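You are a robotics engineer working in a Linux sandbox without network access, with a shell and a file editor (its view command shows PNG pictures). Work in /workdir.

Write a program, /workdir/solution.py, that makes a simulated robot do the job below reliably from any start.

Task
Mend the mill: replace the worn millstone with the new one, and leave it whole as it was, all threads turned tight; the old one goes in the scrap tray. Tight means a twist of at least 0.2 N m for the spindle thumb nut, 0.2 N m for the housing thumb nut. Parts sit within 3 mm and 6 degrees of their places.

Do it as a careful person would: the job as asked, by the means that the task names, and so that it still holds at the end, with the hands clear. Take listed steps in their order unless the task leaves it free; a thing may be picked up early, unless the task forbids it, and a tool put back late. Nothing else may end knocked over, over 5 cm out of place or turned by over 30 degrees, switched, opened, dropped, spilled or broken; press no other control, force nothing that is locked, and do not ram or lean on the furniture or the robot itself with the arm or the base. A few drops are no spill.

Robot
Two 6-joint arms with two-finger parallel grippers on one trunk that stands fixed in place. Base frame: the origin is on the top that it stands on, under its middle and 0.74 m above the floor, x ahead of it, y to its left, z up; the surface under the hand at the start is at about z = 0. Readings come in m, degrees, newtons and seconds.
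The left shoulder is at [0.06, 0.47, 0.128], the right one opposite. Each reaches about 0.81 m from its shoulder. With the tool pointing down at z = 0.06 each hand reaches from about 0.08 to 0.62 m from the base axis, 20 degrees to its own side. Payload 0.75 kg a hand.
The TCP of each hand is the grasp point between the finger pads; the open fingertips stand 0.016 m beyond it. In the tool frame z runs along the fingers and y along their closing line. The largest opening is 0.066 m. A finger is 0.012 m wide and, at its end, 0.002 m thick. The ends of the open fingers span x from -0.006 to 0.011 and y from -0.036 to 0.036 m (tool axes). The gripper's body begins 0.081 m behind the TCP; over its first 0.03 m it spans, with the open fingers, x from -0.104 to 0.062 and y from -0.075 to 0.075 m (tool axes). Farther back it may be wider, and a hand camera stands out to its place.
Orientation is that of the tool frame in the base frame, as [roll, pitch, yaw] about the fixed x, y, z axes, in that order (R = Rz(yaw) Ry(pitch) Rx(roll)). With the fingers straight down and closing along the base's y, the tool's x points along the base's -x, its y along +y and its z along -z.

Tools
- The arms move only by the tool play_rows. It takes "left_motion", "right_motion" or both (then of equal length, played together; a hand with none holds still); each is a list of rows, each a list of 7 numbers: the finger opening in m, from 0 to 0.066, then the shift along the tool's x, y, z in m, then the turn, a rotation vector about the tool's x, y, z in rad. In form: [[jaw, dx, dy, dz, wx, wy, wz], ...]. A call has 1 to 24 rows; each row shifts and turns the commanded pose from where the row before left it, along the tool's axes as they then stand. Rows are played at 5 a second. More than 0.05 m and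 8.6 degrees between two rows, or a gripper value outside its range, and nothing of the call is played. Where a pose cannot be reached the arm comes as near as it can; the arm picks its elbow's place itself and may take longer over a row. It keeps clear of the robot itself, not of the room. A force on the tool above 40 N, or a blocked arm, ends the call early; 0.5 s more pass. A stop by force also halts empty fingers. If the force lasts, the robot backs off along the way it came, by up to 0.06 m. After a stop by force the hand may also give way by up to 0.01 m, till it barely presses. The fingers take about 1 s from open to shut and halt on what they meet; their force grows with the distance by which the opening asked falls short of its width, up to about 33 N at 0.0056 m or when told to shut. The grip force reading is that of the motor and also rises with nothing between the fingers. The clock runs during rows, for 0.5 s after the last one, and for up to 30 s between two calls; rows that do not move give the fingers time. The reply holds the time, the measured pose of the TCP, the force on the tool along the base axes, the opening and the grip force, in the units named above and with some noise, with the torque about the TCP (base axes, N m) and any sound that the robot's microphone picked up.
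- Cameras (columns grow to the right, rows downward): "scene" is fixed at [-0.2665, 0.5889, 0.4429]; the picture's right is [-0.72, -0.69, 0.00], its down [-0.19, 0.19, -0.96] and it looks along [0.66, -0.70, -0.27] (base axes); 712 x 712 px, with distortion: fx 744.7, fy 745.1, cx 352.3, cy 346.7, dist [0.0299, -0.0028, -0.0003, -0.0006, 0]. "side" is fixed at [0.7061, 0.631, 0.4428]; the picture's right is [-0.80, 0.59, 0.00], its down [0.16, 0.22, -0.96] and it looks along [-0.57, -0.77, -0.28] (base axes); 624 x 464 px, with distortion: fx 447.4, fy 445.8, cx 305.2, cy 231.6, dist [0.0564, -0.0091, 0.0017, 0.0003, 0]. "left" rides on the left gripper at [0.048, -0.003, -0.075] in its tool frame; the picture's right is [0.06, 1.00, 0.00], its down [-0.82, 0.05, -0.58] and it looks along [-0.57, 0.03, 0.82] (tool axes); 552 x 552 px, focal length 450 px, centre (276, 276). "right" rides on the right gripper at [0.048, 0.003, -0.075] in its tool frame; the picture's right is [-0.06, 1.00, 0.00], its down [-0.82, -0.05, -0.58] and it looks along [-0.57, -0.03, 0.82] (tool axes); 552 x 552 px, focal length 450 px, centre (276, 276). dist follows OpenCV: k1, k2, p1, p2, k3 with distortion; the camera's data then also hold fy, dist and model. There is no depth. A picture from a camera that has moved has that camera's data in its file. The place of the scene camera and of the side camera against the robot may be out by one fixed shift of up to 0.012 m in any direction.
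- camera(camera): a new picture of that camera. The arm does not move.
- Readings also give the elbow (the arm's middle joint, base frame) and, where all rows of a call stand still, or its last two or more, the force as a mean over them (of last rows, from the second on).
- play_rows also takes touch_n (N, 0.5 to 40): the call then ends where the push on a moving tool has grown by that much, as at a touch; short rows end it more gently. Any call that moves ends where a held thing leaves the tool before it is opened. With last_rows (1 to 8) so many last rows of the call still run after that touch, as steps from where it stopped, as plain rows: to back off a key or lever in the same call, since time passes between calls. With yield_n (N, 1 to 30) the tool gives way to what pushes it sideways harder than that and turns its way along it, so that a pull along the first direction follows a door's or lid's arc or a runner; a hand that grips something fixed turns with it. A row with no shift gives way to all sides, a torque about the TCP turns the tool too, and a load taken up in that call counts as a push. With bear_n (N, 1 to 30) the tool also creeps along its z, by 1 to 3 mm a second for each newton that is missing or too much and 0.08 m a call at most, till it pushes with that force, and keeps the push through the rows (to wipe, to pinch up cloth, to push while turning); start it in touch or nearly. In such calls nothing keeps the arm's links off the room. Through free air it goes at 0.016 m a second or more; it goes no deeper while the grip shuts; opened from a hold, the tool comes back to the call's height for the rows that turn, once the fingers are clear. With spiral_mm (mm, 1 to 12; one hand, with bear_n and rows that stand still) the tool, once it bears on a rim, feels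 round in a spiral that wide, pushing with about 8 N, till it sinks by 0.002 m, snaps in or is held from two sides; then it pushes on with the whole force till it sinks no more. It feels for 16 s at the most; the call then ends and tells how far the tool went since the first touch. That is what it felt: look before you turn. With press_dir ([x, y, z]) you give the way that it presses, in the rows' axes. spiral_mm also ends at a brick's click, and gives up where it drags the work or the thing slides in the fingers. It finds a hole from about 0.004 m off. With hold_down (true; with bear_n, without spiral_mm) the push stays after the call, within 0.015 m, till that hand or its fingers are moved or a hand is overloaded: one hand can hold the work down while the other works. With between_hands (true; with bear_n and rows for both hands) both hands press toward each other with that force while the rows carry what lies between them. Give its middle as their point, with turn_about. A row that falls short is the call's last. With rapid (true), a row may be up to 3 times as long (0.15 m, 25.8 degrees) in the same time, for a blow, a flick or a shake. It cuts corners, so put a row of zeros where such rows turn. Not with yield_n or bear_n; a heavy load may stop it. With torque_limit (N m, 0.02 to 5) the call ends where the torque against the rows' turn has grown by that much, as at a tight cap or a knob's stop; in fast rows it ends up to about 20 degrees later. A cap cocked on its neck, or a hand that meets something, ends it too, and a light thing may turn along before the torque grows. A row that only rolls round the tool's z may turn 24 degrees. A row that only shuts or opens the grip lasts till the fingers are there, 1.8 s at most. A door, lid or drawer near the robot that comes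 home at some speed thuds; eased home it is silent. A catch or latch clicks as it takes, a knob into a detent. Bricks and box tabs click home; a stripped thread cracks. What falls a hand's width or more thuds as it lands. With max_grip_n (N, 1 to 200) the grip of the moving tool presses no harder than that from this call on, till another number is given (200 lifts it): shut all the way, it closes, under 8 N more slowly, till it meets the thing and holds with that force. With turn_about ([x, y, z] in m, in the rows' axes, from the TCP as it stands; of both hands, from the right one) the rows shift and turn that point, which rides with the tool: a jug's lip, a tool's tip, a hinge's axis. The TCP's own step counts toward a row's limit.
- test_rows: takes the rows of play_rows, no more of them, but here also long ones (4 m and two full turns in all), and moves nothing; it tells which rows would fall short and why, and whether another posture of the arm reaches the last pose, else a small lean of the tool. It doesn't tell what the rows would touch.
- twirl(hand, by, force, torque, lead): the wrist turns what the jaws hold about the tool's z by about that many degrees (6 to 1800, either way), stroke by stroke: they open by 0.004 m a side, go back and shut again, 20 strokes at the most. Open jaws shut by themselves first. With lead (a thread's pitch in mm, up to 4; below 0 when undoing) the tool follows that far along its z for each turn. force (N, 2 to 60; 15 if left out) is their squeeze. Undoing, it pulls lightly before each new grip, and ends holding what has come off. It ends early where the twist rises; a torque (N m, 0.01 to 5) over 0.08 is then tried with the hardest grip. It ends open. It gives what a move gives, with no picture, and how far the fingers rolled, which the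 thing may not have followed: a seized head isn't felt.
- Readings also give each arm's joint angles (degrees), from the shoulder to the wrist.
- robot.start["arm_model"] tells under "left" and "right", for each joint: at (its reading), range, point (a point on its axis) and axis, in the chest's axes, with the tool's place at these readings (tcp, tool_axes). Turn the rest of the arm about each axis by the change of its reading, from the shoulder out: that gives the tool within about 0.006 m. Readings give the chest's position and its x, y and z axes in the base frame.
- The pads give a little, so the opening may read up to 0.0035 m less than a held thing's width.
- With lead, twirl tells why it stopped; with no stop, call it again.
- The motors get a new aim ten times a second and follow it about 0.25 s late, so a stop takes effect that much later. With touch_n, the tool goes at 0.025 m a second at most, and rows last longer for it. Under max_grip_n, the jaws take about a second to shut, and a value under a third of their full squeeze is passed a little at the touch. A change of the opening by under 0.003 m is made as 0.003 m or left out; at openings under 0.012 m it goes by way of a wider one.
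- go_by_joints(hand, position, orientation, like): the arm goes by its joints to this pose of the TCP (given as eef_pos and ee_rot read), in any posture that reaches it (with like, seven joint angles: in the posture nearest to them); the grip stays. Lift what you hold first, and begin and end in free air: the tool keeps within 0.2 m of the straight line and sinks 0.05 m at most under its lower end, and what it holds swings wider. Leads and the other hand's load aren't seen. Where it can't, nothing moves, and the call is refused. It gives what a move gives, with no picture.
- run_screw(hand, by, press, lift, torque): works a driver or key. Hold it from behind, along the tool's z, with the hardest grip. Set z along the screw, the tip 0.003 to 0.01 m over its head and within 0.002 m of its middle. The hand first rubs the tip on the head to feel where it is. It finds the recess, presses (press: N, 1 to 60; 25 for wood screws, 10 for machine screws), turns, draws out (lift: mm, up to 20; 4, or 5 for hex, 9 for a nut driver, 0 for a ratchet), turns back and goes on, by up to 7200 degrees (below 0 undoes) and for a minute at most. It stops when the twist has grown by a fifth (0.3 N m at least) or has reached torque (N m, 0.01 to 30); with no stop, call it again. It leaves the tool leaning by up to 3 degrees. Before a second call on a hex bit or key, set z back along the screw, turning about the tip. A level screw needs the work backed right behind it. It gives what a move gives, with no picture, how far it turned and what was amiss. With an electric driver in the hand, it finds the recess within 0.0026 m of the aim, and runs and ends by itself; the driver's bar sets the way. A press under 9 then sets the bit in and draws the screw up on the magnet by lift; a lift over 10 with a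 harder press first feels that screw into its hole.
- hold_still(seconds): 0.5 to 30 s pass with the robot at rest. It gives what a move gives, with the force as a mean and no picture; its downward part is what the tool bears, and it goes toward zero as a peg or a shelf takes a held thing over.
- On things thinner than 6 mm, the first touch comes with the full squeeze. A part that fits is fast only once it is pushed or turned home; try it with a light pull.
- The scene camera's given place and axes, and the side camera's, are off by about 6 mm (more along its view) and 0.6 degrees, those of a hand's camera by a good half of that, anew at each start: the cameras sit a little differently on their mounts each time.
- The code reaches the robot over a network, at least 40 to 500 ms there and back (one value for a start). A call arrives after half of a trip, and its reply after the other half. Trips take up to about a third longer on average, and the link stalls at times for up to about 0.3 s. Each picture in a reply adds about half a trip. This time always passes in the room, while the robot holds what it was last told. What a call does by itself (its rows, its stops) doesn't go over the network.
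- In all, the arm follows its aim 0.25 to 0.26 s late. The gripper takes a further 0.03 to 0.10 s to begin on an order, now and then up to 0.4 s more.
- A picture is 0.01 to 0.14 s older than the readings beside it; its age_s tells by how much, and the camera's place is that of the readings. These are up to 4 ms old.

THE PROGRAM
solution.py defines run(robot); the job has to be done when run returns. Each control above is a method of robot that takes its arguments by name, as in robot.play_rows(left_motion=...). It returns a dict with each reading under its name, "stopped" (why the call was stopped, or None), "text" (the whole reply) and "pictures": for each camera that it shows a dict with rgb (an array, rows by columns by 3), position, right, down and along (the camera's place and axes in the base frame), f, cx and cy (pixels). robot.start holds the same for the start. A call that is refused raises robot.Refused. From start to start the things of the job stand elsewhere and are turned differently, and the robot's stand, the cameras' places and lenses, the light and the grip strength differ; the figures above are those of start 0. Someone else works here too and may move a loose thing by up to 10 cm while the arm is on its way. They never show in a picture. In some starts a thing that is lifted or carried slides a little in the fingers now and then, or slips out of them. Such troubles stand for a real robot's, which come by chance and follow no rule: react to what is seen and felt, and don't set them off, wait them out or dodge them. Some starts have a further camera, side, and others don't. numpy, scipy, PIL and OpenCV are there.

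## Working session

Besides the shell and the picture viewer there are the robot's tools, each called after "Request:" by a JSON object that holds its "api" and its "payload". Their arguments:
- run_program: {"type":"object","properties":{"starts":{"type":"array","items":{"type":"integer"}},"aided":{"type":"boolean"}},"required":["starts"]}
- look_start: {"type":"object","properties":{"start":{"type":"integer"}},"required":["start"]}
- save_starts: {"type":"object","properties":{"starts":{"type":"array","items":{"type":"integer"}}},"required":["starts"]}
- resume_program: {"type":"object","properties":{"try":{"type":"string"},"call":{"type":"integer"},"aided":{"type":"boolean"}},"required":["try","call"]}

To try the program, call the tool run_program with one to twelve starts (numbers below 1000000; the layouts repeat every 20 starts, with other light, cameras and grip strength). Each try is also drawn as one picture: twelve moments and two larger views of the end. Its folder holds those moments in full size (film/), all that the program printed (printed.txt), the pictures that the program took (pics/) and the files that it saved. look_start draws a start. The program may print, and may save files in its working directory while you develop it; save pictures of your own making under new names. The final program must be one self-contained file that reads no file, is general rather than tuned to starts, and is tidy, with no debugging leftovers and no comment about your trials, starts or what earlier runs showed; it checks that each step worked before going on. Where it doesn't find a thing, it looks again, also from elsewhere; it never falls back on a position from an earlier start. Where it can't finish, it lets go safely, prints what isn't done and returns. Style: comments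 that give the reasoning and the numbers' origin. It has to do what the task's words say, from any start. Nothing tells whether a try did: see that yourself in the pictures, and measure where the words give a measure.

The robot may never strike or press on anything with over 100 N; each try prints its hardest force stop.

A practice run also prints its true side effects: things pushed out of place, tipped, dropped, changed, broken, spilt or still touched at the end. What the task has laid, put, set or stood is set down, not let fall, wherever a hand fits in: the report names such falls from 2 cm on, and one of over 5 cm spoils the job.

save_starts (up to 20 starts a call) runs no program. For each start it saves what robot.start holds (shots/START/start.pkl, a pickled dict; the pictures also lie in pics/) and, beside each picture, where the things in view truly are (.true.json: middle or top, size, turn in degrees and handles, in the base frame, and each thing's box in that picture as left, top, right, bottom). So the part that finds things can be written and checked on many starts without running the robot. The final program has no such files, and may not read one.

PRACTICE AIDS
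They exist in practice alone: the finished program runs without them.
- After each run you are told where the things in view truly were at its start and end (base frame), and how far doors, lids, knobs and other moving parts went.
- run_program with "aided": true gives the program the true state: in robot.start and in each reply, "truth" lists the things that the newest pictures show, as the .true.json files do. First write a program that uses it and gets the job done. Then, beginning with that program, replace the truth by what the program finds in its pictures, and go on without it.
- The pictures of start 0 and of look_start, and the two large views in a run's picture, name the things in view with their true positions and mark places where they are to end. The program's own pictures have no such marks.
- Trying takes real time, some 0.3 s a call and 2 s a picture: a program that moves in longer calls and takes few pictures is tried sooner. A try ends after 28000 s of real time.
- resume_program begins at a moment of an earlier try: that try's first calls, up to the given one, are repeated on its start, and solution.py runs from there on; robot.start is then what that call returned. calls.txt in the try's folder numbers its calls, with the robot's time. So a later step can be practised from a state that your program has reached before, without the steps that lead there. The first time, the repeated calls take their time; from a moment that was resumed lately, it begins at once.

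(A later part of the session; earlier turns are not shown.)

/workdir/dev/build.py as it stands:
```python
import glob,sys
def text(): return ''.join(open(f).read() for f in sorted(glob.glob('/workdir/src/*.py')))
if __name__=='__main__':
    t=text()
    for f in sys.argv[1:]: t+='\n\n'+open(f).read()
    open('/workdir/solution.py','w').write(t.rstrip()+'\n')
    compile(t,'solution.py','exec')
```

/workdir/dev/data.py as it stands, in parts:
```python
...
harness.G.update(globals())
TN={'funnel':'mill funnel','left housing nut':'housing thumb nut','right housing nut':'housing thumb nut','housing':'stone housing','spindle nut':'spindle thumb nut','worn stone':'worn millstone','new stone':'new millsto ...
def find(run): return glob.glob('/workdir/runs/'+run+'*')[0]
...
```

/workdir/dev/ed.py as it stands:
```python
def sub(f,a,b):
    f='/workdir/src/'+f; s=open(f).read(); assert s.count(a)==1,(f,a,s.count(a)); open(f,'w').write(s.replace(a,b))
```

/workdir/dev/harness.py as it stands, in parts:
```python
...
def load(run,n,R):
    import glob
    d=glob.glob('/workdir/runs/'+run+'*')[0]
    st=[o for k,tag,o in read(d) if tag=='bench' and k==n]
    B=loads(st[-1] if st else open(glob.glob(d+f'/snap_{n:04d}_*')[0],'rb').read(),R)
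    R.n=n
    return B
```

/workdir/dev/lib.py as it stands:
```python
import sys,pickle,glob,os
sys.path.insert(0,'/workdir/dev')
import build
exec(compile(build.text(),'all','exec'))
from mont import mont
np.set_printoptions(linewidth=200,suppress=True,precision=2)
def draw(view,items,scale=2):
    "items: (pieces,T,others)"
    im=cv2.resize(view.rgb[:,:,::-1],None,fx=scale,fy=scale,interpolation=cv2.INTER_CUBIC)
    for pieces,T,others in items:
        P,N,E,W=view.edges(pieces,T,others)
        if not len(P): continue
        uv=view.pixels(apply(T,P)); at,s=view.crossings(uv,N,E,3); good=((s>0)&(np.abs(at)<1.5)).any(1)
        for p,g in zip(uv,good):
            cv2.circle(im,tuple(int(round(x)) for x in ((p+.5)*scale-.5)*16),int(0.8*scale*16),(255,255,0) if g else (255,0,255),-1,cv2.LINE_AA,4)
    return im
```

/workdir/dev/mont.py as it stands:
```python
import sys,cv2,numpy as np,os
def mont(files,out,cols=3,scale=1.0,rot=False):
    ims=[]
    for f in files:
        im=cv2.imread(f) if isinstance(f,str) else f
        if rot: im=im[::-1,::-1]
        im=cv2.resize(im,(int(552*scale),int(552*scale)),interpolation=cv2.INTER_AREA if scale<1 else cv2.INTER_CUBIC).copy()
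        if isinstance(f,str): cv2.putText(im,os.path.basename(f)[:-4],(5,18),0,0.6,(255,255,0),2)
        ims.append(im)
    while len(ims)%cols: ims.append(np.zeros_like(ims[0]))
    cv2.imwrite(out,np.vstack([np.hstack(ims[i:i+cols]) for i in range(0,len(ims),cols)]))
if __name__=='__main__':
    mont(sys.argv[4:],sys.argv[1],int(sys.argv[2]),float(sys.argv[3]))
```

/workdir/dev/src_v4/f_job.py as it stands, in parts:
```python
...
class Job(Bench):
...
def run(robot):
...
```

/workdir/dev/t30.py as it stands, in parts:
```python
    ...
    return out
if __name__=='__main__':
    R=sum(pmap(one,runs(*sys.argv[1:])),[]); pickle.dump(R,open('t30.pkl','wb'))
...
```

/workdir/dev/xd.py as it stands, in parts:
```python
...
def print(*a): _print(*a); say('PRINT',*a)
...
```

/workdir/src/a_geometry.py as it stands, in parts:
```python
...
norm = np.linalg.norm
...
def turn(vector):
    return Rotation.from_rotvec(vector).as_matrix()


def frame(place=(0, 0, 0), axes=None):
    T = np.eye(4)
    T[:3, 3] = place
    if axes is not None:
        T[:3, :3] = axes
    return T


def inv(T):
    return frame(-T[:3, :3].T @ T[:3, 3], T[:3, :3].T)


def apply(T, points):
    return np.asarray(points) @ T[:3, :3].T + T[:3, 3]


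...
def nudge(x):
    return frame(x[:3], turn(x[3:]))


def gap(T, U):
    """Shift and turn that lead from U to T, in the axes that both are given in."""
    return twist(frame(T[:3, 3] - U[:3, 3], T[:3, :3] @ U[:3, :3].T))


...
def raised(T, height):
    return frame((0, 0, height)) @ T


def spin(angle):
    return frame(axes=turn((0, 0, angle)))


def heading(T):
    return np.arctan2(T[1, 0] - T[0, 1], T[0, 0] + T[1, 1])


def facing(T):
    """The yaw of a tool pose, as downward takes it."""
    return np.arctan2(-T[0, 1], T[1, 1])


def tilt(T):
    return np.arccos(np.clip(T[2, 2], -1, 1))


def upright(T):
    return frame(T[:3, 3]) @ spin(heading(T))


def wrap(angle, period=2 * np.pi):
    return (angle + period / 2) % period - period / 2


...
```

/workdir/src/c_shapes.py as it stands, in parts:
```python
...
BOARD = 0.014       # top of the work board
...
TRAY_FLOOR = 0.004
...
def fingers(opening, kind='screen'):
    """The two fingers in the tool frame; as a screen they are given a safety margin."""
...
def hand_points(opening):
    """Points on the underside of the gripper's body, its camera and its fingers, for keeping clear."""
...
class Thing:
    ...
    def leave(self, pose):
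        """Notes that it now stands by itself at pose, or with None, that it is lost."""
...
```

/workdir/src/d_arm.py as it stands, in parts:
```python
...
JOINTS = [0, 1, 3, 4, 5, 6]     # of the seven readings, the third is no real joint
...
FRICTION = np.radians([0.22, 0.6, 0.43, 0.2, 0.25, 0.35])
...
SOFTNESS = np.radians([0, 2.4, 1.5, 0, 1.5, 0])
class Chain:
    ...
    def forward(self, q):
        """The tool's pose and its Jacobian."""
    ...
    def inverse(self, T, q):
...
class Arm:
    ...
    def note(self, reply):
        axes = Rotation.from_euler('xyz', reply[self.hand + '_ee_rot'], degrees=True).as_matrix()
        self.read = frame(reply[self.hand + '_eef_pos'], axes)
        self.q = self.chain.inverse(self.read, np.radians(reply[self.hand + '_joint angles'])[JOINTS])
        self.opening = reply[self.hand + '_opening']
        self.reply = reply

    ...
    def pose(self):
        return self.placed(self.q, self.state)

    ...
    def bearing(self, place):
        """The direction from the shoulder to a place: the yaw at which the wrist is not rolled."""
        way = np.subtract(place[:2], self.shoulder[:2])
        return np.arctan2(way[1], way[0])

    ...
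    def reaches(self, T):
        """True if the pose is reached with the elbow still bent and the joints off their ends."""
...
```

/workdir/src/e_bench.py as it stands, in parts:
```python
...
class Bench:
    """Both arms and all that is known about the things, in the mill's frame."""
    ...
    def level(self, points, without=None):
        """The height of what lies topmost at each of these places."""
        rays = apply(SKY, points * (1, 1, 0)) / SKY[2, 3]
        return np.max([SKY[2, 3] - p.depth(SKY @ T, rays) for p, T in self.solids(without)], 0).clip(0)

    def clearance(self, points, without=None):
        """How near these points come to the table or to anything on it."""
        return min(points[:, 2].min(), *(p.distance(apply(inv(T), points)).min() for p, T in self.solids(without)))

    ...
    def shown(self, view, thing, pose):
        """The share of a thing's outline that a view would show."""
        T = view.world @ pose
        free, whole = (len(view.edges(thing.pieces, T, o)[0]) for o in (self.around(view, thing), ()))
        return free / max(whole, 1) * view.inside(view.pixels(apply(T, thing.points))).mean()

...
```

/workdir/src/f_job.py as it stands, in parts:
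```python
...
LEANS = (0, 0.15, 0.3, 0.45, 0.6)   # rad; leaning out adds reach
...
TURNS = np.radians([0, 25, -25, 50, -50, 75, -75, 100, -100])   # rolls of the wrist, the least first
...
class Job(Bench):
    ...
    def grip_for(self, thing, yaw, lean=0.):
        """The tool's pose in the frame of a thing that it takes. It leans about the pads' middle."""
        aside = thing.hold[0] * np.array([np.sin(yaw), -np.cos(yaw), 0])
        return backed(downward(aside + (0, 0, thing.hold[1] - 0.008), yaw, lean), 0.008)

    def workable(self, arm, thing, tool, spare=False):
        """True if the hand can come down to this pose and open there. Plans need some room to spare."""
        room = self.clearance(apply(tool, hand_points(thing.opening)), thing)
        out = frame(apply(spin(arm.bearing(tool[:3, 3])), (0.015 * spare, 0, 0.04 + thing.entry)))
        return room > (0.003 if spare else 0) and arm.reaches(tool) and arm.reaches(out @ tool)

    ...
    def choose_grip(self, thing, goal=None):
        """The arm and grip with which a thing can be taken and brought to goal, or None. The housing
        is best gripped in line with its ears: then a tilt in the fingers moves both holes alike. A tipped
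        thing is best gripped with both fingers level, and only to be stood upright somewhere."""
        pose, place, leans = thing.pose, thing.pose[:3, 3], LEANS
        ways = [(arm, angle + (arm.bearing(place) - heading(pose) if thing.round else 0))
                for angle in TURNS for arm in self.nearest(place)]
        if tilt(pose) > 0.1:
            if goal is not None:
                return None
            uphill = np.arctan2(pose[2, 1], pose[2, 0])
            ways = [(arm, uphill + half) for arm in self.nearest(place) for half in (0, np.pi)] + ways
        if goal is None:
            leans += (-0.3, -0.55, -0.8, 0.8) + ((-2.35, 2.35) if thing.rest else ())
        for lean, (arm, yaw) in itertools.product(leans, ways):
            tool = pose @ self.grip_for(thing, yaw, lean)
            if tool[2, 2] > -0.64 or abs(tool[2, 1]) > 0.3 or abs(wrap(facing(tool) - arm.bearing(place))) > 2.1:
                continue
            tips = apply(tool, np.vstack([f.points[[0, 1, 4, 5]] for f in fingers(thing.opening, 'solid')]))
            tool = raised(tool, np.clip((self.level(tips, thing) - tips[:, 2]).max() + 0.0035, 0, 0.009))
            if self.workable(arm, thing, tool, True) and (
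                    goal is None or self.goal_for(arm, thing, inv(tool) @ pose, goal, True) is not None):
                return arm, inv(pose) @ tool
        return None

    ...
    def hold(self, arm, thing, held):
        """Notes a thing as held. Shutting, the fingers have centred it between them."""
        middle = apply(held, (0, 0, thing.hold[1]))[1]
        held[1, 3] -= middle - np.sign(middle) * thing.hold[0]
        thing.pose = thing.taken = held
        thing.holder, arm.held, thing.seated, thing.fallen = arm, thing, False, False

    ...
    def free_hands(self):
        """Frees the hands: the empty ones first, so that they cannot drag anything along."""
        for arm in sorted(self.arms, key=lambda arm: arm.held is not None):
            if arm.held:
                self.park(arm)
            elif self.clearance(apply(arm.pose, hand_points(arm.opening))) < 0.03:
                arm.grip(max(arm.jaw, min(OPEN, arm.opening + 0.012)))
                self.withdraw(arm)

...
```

```bash
cd /workdir/dev && export OMP_NUM_THREADS=1 && cat > mock.py <<'E'
"Ideal kinematics, crude contacts and all-knowing eyes: catches bugs in planning and flow. usage: mock.py starts (>=20: slips, >=40: toppling, >=60: moves)"
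from lib import *
import json,time
FRICTION[:]=0; SOFTNESS[:]=0
class World:
    Refused=RuntimeError
    def __init__(s,n,seed=None):
        s.start=pickle.load(open(f'/workdir/shots/{n}/start.pkl','rb')); th={}
        for f in glob.glob(f'/workdir/shots/{n}/pics/*.true.json'):
            d=json.load(open(f))
            for t in (d if isinstance(d,list) else d.get('things',[])): th[t['name']]=t
        tray=[v for k,v in th.items() if 'tray' in k][0]['centre']; s.M=frame((0.315,tray[1]+0.23,0))
        s.T=Bench(s); T=s.T; T.board=np.eye(4); T.new.leave(inv(s.M)@frame((*th['new millstone']['centre'][:2],BOARD))); T.tray.leave(frame((0.07,-0.23,BOARD)))
        for a in T.arms: a.base=inv(s.M); a.cmd=a.read; a.thing=None
        s.turns={t.name:6. for t in T.things if t.rest}; s.calls=0; s.t=0; s.worst=1; s.rng=np.random.default_rng(seed); s.slip=0; s.topple=False; s.move=0
    def camera(s,camera): s.calls+=1
    def rest(s,t,U):
        p=apply(U,t.points); return raised(U,(s.T.level(p[::3],t)-p[::3,2]).max())
    def free(s,t,U):
        p=apply(U,t.points); return s.T.level(p[::3],t).max()<0.021 and abs(U[0,3])<0.21
    def play_rows(s,torque_limit=None,touch_n=None,**k):
        (key,rows),=k.items(); a=s.T.arms[key[0]=='r']; s.calls+=1; s.t+=0.7+0.2*len(rows); stopped=None; M=0; assert len(rows)<=24
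        for r in rows:
            assert norm(r[1:4])<=0.05 and (norm(r[4:])<=0.15 or (norm(r[1:6])==0 and abs(r[6])<=0.4189)),r
            a.cmd=a.cmd@nudge(np.array(r[1:])); q=a.chain.inverse(a.cmd,a.q); a.q=q
            assert np.abs(gap(a.chain.forward(q)[0],a.cmd)).max()<1e-3 and (q>a.chain.limits[:,0]).all() and (q<a.chain.limits[:,1]).all(),('reach',np.degrees(q),a.pose[:3,3])
            t=a.thing; P=a.pose
            if t and r[0]>t.width:
                U=a.last@t.pose; a.thing=None; t.leave(U)
                if t.seat is not None and norm((t.pose-t.seat)[:3,3])<0.01 : t.seated=True; t.pose=t.seat
                elif tilt(U)<0.5: t.pose=s.rest(t,upright(U))
                else:
                    ax=np.cross((0,0,1),U[:3,2]); ax/=norm(ax); want=min((1.,1.57,np.pi),key=lambda x:abs(x-tilt(U)))
                    t.pose=s.rest(t,frame(U[:3,3],turn(ax*(want-tilt(U)))@U[:3,:3]))
                t=None
            if not t:
                a.opening=r[0]
                for u in s.T.things[:-1]:
                    if u.holder is None and r[0]<u.width:
                        c=apply(inv(P)@u.pose,(0,0,u.hold[1]-0.008))-(0,0,0.008)
                        if abs(norm(c[:2])-u.hold[0])<0.005 and abs(c[2])<0.011:
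                            z=raised(u.pose,u.rest*(1-s.turns[u.name]/6)) if u.rest and u.seated else u.pose
                            a.thing=t=u; a.opening=u.width-0.001; u.pose=inv(P)@z; u.holder=a; u.seated=False; a.lifted=False
            if t:
                U=P@t.pose; p=U[:3,3]; on=norm(p[:2]-t.seat[:2,3])<0.003; low=t.seat[2,3]+t.rest if on else s.rest(t,U)[2,3]; dz=max(0,low-p[2])
                if t.rest and on and (s.turns[t.name]>0 or p[2]<low+0.001):
                    s.turns[t.name]=max(0,s.turns[t.name]+r[6]/2/np.pi); M=max(0,s.turns[t.name]-6)*20
                    if s.turns[t.name]>0: dz=t.seat[2,3]+t.rest*(1-s.turns[t.name]/6)-p[2]; dz=0 if abs(r[6])>0.01 else dz
                    if abs(r[6])>0.01: t.pose=inv(P)@raised(t.seat,t.rest*(1-s.turns[t.name]/6)); dz=0
                    if torque_limit and M>torque_limit: stopped='torque'; s.turns[t.name]=6
                if dz>0.008: print('   rammed',t.name,round(dz*1e3),p)
                a.q=a.chain.inverse(raised(a.cmd,dz),q)
            a.last=a.pose
            pts=apply(a.pose,hand_points(a.opening)); c=s.T.clearance(pts,t or (s.T.funnel if abs(norm(apply(inv(s.T.funnel.place),a.pose[:3,3])[:2])-0.0485)<0.006 else None))
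            if c<0.0005 and c<s.worst: s.worst=c; print('   close',round(c*1e3,1),a.hand,a.pose[:3,3],t and t.name)
            if t and not on and p[2]>low+0.03 and s.rng.random()<s.slip:
                x=p[:2]+s.rng.normal(0,0.04,2); tl=s.rng.choice([0,1.,1.57,np.pi] if t.rest else [0,0.2,0.45]) if s.topple else 0
                U=s.rest(t,frame((*x,0))@spin(s.rng.uniform(-3,3))@frame(axes=turn((tl,0,0))))
                if s.free(t,U): t.leave(U); a.thing=None; a.opening=0; stopped='the held thing left the tool'; LOG.append(f'<slip {t.name} {x} {tl:.1f}>')
            if not t and s.rng.random()<s.move:
                L=[u for u in s.T.things[:-1] if u.lying and norm((u.pose-a.pose)[:2,3])<0.1 and a.pose[2,3]>0.16 and u is not s.T.worn]
                for u in L[:1]:
                    w=s.rng.uniform(0,6.3); U=s.rest(u,frame(s.rng.uniform(0.04,0.1)*np.array([np.cos(w),np.sin(w),0]))@u.pose@spin(s.rng.uniform(-0.6,0.6)))
                    if s.free(u,U): u.pose=U; LOG.append(f'<moved {u.name} {U[:2,3]}>')
            if stopped: break
        F=a.chain.forward(a.q)[0]; h=a.hand; j=np.zeros(7); j[JOINTS]=np.degrees(a.q)
        if stopped: a.cmd=F
        return {h+'_eef_pos':F[:3,3],h+'_ee_rot':Rotation.from_matrix(F[:3,:3]).as_euler('xyz',degrees=True),h+'_joint angles':j,h+'_opening':a.opening,h+'_moment':np.array([0,0,M]),'stopped':stopped}
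def true(B,t): return B.robot.T.things[B.things.index(t)]
class V(View):
    def __init__(s): s.f=450; s.centre=np.array([276,276]); s.size=np.array([552,552])
    def red(s,*a): return 1
def picture(B,arm):
    B.robot.camera(arm.hand); v=V(); v.fingers=[(p,inv(arm.camera)) for p in fingers(arm.opening)]; v.world=inv(arm.pose@arm.camera); return v
def search_mill(B,a,v):
    m=inv(B.robot.M)@inv(a.stand); a.base=inv(B.robot.M); return m
def sight(B,v,t,g,reach=0.012): u=true(B,t); return (u.pose.copy(),0.9) if norm(apply(u.place,t.middle)-apply(g,t.middle))<reach and B.shown(v,t,u.pose)>0.2 else (g,0)
def search(B,v,t):
    u=true(B,t); return [u.pose.copy()] if B.shown(v,t,u.pose)>0.8 else []
def sight_held(B,a,v): a.held.pose=true(B,a.held).pose; return 0.9
Bench.picture=picture; Bench.search_mill=search_mill; Bench.sight_mill=lambda *a:True; Bench.sight=sight; Bench.search=search; Bench.sight_held=sight_held; Job.sits=lambda B,a,t: true(B,t).seated
_fp=Job.free_place; _cg=Job.choose_grip; LOG=[]
def fp(B,a): g=_fp(B,a); LOG.append(f'{a.held.name[:9]}@{g[0,3]:.2f},{g[1,3]:.2f}'+('' if a.held.round else f'/{np.degrees(heading(g)):.0f}')+(f'~{np.degrees(tilt(g)):.0f}' if tilt(g)>0.05 else '')); return g
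def cg(B,t,g=None):
    r=_cg(B,t,g)
    if r is None: LOG.append(f'[{t.name} none {g is not None}]'); return r
    tool=t.pose@r[1]; off=np.degrees(wrap(facing(tool)-(r[0].bearing(t.pose[:3,3]) if t.round else heading(t.pose)))); lean=180-np.degrees(tilt(tool))
    if lean>1 or abs(off)>1: LOG.append(f'[{t.name} {r[0].hand[0]} {off:.0f} {lean:.0f}]')
    return r
Job.free_place=fp; Job.choose_grip=cg
def one(n):
    import io,contextlib,traceback
    out=io.StringIO()
    with contextlib.redirect_stdout(out):
        W=World(n%20,n); t0=time.time(); LOG.clear(); W.slip=0.012*(n>=20); W.topple=n>=40; W.move=0.02*(n>=60)
        try: run(W)
        except Exception: print(traceback.format_exc()[-700:])
        print(n,W.calls,round(W.t),round(time.time()-t0),[t.name for t in W.T.things if not t.seated],[round(float(v),2) for v in W.turns.values()],*LOG)
    return out.getvalue()
if __name__=='__main__':
    import multiprocessing
    with multiprocessing.Pool(2) as P:
        for r in P.imap(one,[int(x) for x in sys.argv[1:]]): print(r,flush=True)
E
time timeout 570 python3 mock.py 0 2 21 43
```

```text
   close 0.0 left [-0.03  0.39  0.03] None
   close -1.7 left [-0.05  0.32  0.03] None
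Trouble: no hand can get at the worn stone.
Trouble: no hand can get at the worn stone.
Trouble: no hand can get at the worn stone.
Trouble: no hand can get at the worn stone.
Trouble: no hand can get at the worn stone.
Trouble: no hand can get at the worn stone.
Not done: put the worn stone in the scrap tray; put on the new stone; put on the spindle nut; put on the housing; put on the right housing nut; put on the left housing nut; put on the funnel
0 863 1265 107 ['funnel', 'left housing nut', 'right housing nut', 'housing', 'spindle nut', 'worn stone', 'new stone', 'scrap tray'] [0.0, 0.0, 0.0] [funnel l -25 0] funnel@0.10,0.38 left hous@-0.03,0.39 right hou@0.13,-0.39 housing@0.01,0.19/-90 spindle n@-0.05,0.32 [worn stone none True] worn ston@0.12,0.26 [worn stone none True] worn ston@0.12,0.26 [worn stone none True] worn ston@0.12,0.26 [worn stone none True] worn ston@0.12,0.26 [worn stone none True] worn ston@0.12,0.26 [worn stone none True] worn ston@0.12,0.26 [worn stone none True] worn ston@0.12,0.26 [worn stone none True] worn ston@0.12,0.26 [worn stone none True] worn ston@0.12,0.26 [worn stone none True] worn ston@0.12,0.26 [worn stone none True] worn ston@0.12,0.26 [worn stone none True] worn ston@0.12,0.26 [worn stone none True] worn ston@0.12,0.26 [worn stone none True] worn ston@0.12,0.26 [worn stone none True] worn ston@0.12,0.26 [worn stone none True] worn ston@0.12,0.26 [worn stone none True] worn ston@0.12,0.26 [worn stone none True] worn ston@0.12,0.26 [worn stone none True] worn ston@0.12,0.26 [worn stone none True] worn ston@0.12,0.26 [worn stone none True] worn ston@0.12,0.26 [worn stone none True] worn ston@0.12,0.26 [worn stone none True] worn ston@0.12,0.26 [worn stone none True] worn ston@0.12,0.26 [worn stone none True] worn ston@0.12,0.26 [worn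 stone none True] worn ston@0.12,0.26 [worn stone none True] worn ston@0.12,0.26 [worn stone none True] worn ston@0.12,0.26 [worn stone none True] worn ston@0.12,0.26 [worn stone none True] worn ston@0.12,0.26 [worn stone none True] worn ston@0.12,0.26 [worn stone none True] worn ston@0.12,0.26 [worn stone none True] worn ston@0.12,0.26 [worn stone none True] worn ston@0.12,0.26 [worn stone none True] worn ston@0.12,0.26 [worn stone none True] worn ston@0.12,0.26

   close 0.0 left [0.13 0.39 0.03] None
   close -1.7 right [ 0.07 -0.35  0.03] None
l", line 1483, in run
  File "all", line 1459, in attempt
  File "all", line 1466, in stand_back
  File "all", line 1450, in free_hands
  File "all", line 1226, in withdraw
  File "all", line 670, in go
  File "all", line 639, in play
  File "/workdir/dev/mock.py", line 26, in play_rows
    assert np.abs(gap(a.chain.forward(q)[0],a.cmd)).max()<1e-3 and (q>a.chain.limits[:,0]).all() and (q<a.chain.limits[:,1]).all(),('reach',np.degrees(q),a.pose[:3,3])
           ^^^^^^^^^^^^^^^^^^^^^^^^^^^^^^^^^^^^^^^^^^^^^^^^^^^^^^^^^^^^^^^^^^^^^^^^^^^^^^^^^^^^^^^^^^^^^^^^^^^^^^^^^^^^^^^^^^^^^^^
AssertionError: ('reach', array([ 54.43,  89.8 ,  14.32,   0.25, 544.71,  20.02]), array([-0.02, -0.11,  0.06]))

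2 403 784 20 ['worn stone', 'scrap tray'] [6.02, 6.02, 6.02] [funnel r -50 0] funnel@-0.04,-0.38 left hous@0.13,0.39 right hou@0.13,-0.39 housing@-0.09,-0.21/0 spindle n@0.07,-0.35 [new stone l 0 17]

Trouble: the funnel slipped out of the fingers.
   close 0.0 left [0.13 0.39 0.03] None
Trouble: the right housing nut slipped out of the fingers.
Trouble: the housing slipped out of the fingers.
   close -1.7 left [0.11 0.32 0.03] None
Trouble: no hand can get at the worn stone.
Trouble: the worn stone slipped out of the fingers.
Trouble: the worn stone slipped out of the fingers.
Trouble: no hand can get at the worn stone.
Trouble: no hand can get at the worn stone.
Trouble: no hand can get at the worn stone.
Not done: put the worn stone in the scrap tray; put on the new stone; put on the spindle nut; put on the housing; put on the right housing nut; put on the left housing nut; put on the funnel
21 736 1121 60 ['funnel', 'left housing nut', 'right housing nut', 'housing', 'spindle nut', 'worn stone', 'new stone', 'scrap tray'] [0.0, 0.0, 0.0] [funnel l -25 0] funnel@0.10,0.38 <slip funnel [0.06 0.22] 0.0> left hous@0.13,0.39 right hou@0.13,-0.39 <slip right housing nut [ 0.1  -0.31] 0.0> housing@-0.05,0.30/0 <slip housing [-0.02  0.33] 0.0> spindle n@0.11,0.32 [worn stone none True] worn ston@0.12,0.11 [worn stone none True] worn ston@0.12,0.11 [worn stone none True] worn ston@0.12,0.11 [worn stone none True] worn ston@0.12,0.11 [worn stone none True] worn ston@0.12,0.11 [worn stone none True] worn ston@0.12,0.11 [worn stone none True] worn ston@0.12,0.11 <slip worn stone [0.15 0.07] 0.0> [worn stone none True] worn ston@0.12,0.11 [worn stone none True] worn ston@0.12,0.11 <slip worn stone [0.21 0.11] 0.0> [worn stone none True] worn ston@0.12,0.11 [worn stone none True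] worn ston@0.12,0.11 [worn stone none True] worn ston@0.12,0.11 [worn stone none True] worn ston@0.12,0.11 [worn stone none True] worn ston@0.12,0.11 [worn stone none True] worn ston@0.12,0.11 [worn stone none True] worn ston@0.12,0.11 [worn stone none True] worn ston@0.12,0.11 [worn stone none True] worn ston@0.12,0.11 [worn stone none True] worn ston@0.12,0.11 [worn stone none True] worn ston@0.12,0.11 [worn stone none True] worn ston@0.12,0.11 [worn stone none True] worn ston@0.12,0.11 [worn stone none True] worn ston@0.12,0.11 [worn stone none True] worn ston@0.12,0.11 [worn stone none True] worn ston@0.12,0.11 [worn stone none True] worn ston@0.12,0.11 [worn stone none True] worn ston@0.12,0.11

   close 0.0 left [0.13 0.39 0.03] None
   close -1.7 right [ 0.07 -0.35  0.03] None
l", line 1483, in run
  File "all", line 1459, in attempt
  File "all", line 1466, in stand_back
  File "all", line 1450, in free_hands
  File "all", line 1226, in withdraw
  File "all", line 670, in go
  File "all", line 639, in play
  File "/workdir/dev/mock.py", line 26, in play_rows
    assert np.abs(gap(a.chain.forward(q)[0],a.cmd)).max()<1e-3 and (q>a.chain.limits[:,0]).all() and (q<a.chain.limits[:,1]).all(),('reach',np.degrees(q),a.pose[:3,3])
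           ^^^^^^^^^^^^^^^^^^^^^^^^^^^^^^^^^^^^^^^^^^^^^^^^^^^^^^^^^^^^^^^^^^^^^^^^^^^^^^^^^^^^^^^^^^^^^^^^^^^^^^^^^^^^^^^^^^^^^^^
AssertionError: ('reach', array([ 54.42,  48.54,  14.32,   0.02, 135.64,  19.77]), array([ 0.02, -0.05,  0.23]))

43 403 784 19 ['worn stone', 'scrap tray'] [6.02, 6.02, 6.02] [funnel r -50 0] funnel@-0.04,-0.38 left hous@0.13,0.39 right hou@0.13,-0.39 housing@-0.09,-0.21/0 spindle n@0.07,-0.35 [new stone l 0 17]

real	1m48.763s
user	3m25.887s
sys	0m3.233s
```

```bash
cd /workdir/dev && export OMP_NUM_THREADS=1 && sed -n '/def workable/,/def free_place/p;/def recover/,/def attempt/p;/def stand_back/,/def steps/p' src_v4/f_job.py; cat > t32.py <<'E'
from mock import *
W=World(0,0); B=W.T; B.__class__=Job
for t in B.things[:5]: t.leave(frame((0.1,0.39,BOARD)))
floor=raised(B.tray.pose,TRAY_FLOOR); t=B.worn
for arm in B.arms:
  for lean in LEANS:
    tool=t.pose@B.grip_for(t,arm.bearing(t.pose[:3,3]),lean); held=inv(tool)@t.pose
    print(arm.hand,lean,B.workable(arm,t,tool,True),B.clearance(apply(tool,hand_points(t.opening)),t),end=' | ')
    for a in TURNS[:5]:
        G=floor@B.grip_for(t,arm.bearing(floor[:3,3])+a,lean); print(round(B.clearance(apply(G,hand_points(t.opening)),t)*1e3,1),int(arm.reaches(G)),end='; ')
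    print()
E
python3 t32.py
```

```text
    def workable(self, arm, thing, tool, spare=0.):
        """True if the hand can come straight down to this pose and open there, with reach to spare."""
        points = apply(tool, hand_points(thing.opening))
        out = frame(apply(spin(arm.bearing(tool[:3, 3])), (spare, 0, 0.04 + thing.entry)))
        return self.clearance(points, thing) > 0.002 and arm.reaches(tool) and arm.reaches(out @ tool)

    def goal_for(self, arm, thing, held, pose, spare=0.):
        """The pose, turned if the thing is round, to which an arm can bring a thing that
        it holds so. None if there is none."""
        unrolled = arm.bearing(pose[:3, 3]) - facing(pose @ inv(held))
        for angle in unrolled + TURNS if thing.round else [0]:
            if self.workable(arm, thing, pose @ spin(angle) @ inv(held), spare):
                return pose @ spin(angle)
        return None

    def choose_grip(self, thing, goal):
        """The arm, yaw and lean with which a thing can be taken and brought to goal. The housing
        is best gripped in line with its ears: then a tilt in the fingers moves both holes alike."""
        place = thing.pose[:3, 3]
        for lean, angle, arm in itertools.product(LEANS, TURNS, self.nearest(place)):
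            yaw = angle + (arm.bearing(place) if thing.round else heading(thing.pose))
            tool = self.grip_for(thing, thing.pose, yaw, lean)
            if abs(wrap(yaw - arm.bearing(place))) < 2.1 and self.workable(arm, thing, tool) and (
                    goal is None or self.goal_for(arm, thing, inv(tool) @ thing.pose, goal, 0.015) is not None):
                return arm, yaw, lean
        raise Trouble(f'no hand can get at the {thing.name}')

    def free_place(self, arm):
    def recover(self):
        """Frees the empty hands and takes stock anew."""
        for arm in self.arms:
            if not arm.held and arm.pose[2, 3] < 0.25:
                arm.grip(max(arm.jaw, min(OPEN, arm.opening + 0.012)))
                self.withdraw(arm)
        self.survey()

    def attempt(self, step, *things):
    def stand_back(self):
        for arm in self.arms:
            if arm.held:
                self.park(arm)
            self.retire(arm)

    def steps(self):
left 0 True 0.007999999999999993 | 1.8 0; 4.0 0; 1.8 0; 4.0 0; 1.8 0; 
left 0.15 True 0.006849494876980777 | 0.4 0; 2.8 0; 1.3 0; 2.8 0; -0.1 0; 
left 0.3 True 0.0059044903717060115 | -0.2 0; 1.9 0; 1.2 0; 1.9 0; -0.6 0; 
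left 0.45 True 0.005186209248055365 | -0.7 0; 1.2 0; 1.2 0; 1.2 0; -1.0 0; 
left 0.6 True 0.0047107825515437796 | -1.0 1; 0.3 0; 0.3 0; 0.7 0; -1.3 0; 
right 0 False 0.007999999999999993 | 4.0 1; 1.8 1; 4.0 1; 1.8 1; 4.0 1; 
right 0.15 False 0.006849494876980777 | 2.8 1; -0.1 1; 2.8 1; 1.0 1; 2.8 1; 
right 0.3 False 0.0059044903717060115 | 1.9 1; -0.7 1; 1.9 1; 1.0 1; 1.9 1; 
right 0.45 True 0.005186209248055365 | 1.2 1; -1.1 1; 1.2 1; 0.9 1; 1.2 1; 
right 0.6 True 0.0047107825515437796 | 0.7 1; -1.3 1; 0.7 1; 0.3 1; 0.7 1; 
```

```bash
cd /workdir/dev && export OMP_NUM_THREADS=1 && cat > e3.py <<'E'
from ed import sub
sub('f_job.py','''            tool = raised(tool, np.clip((self.level(tips, thing) - tips[:, 2]).max() + 0.0035, 0, 0.009))
''','''            ground = np.maximum(self.level(tips, thing), apply(pose, thing.points)[:, 2].min())
            tool = raised(tool, np.clip((ground - tips[:, 2]).max() + 0.004, 0, 0.009))
''')
sub('f_job.py','(0.015 * spare, 0,','(0.01 * spare, 0,')
sub('f_job.py','hand_points(arm.opening))) < 0.03:','hand_points(arm.opening))) < 0.015:')
E
python3 e3.py; time timeout 570 python3 mock.py 0 2 21 43 | cut -c1-700
```

```text
   close 0.0 left [-0.03  0.39  0.03] None
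   close -1.7 left [-0.05  0.32  0.03] None
The mill is mended.
0 405 786 19 ['worn stone', 'scrap tray'] [6.02, 6.02, 6.02] funnel@0.10,0.38 left hous@-0.03,0.39 right hou@0.13,-0.39 housing@-0.00,0.19/-90 spindle n@-0.05,0.32 [worn stone r 0 17]

   close 0.0 left [0.13 0.39 0.03] None
   close -1.7 right [ 0.07 -0.35  0.03] None
The mill is mended.
2 402 781 20 ['worn stone', 'scrap tray'] [6.02, 6.02, 6.02] [funnel r -50 0] funnel@-0.04,-0.38 left hous@0.13,0.39 right hou@0.13,-0.39 housing@-0.09,-0.21/0 spindle n@0.07,-0.35 [new stone l 0 17]

Trouble: the funnel slipped out of the fingers.
   close 0.0 left [0.13 0.39 0.03] None
   close -1.7 left [0.11 0.32 0.03] None
The mill is mended.
21 415 806 20 ['worn stone', 'scrap tray'] [6.02, 6.02, 6.02] funnel@0.10,0.38 <slip funnel [0.05 0.18] 0.0> left hous@0.13,0.39 right hou@0.13,-0.39 housing@-0.02,0.30/-45 spindle n@0.11,0.32 [worn stone r 0 17]

   close 0.0 left [0.13 0.39 0.03] None
   close -1.7 right [ 0.07 -0.35  0.03] None
The mill is mended.
43 402 781 20 ['worn stone', 'scrap tray'] [6.02, 6.02, 6.02] [funnel r -50 0] funnel@-0.04,-0.38 left hous@0.13,0.39 right hou@0.13,-0.39 housing@-0.09,-0.21/0 spindle n@0.07,-0.35 [new stone l 0 17]

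real	0m42.601s
user	1m20.724s
sys	0m2.900s
```

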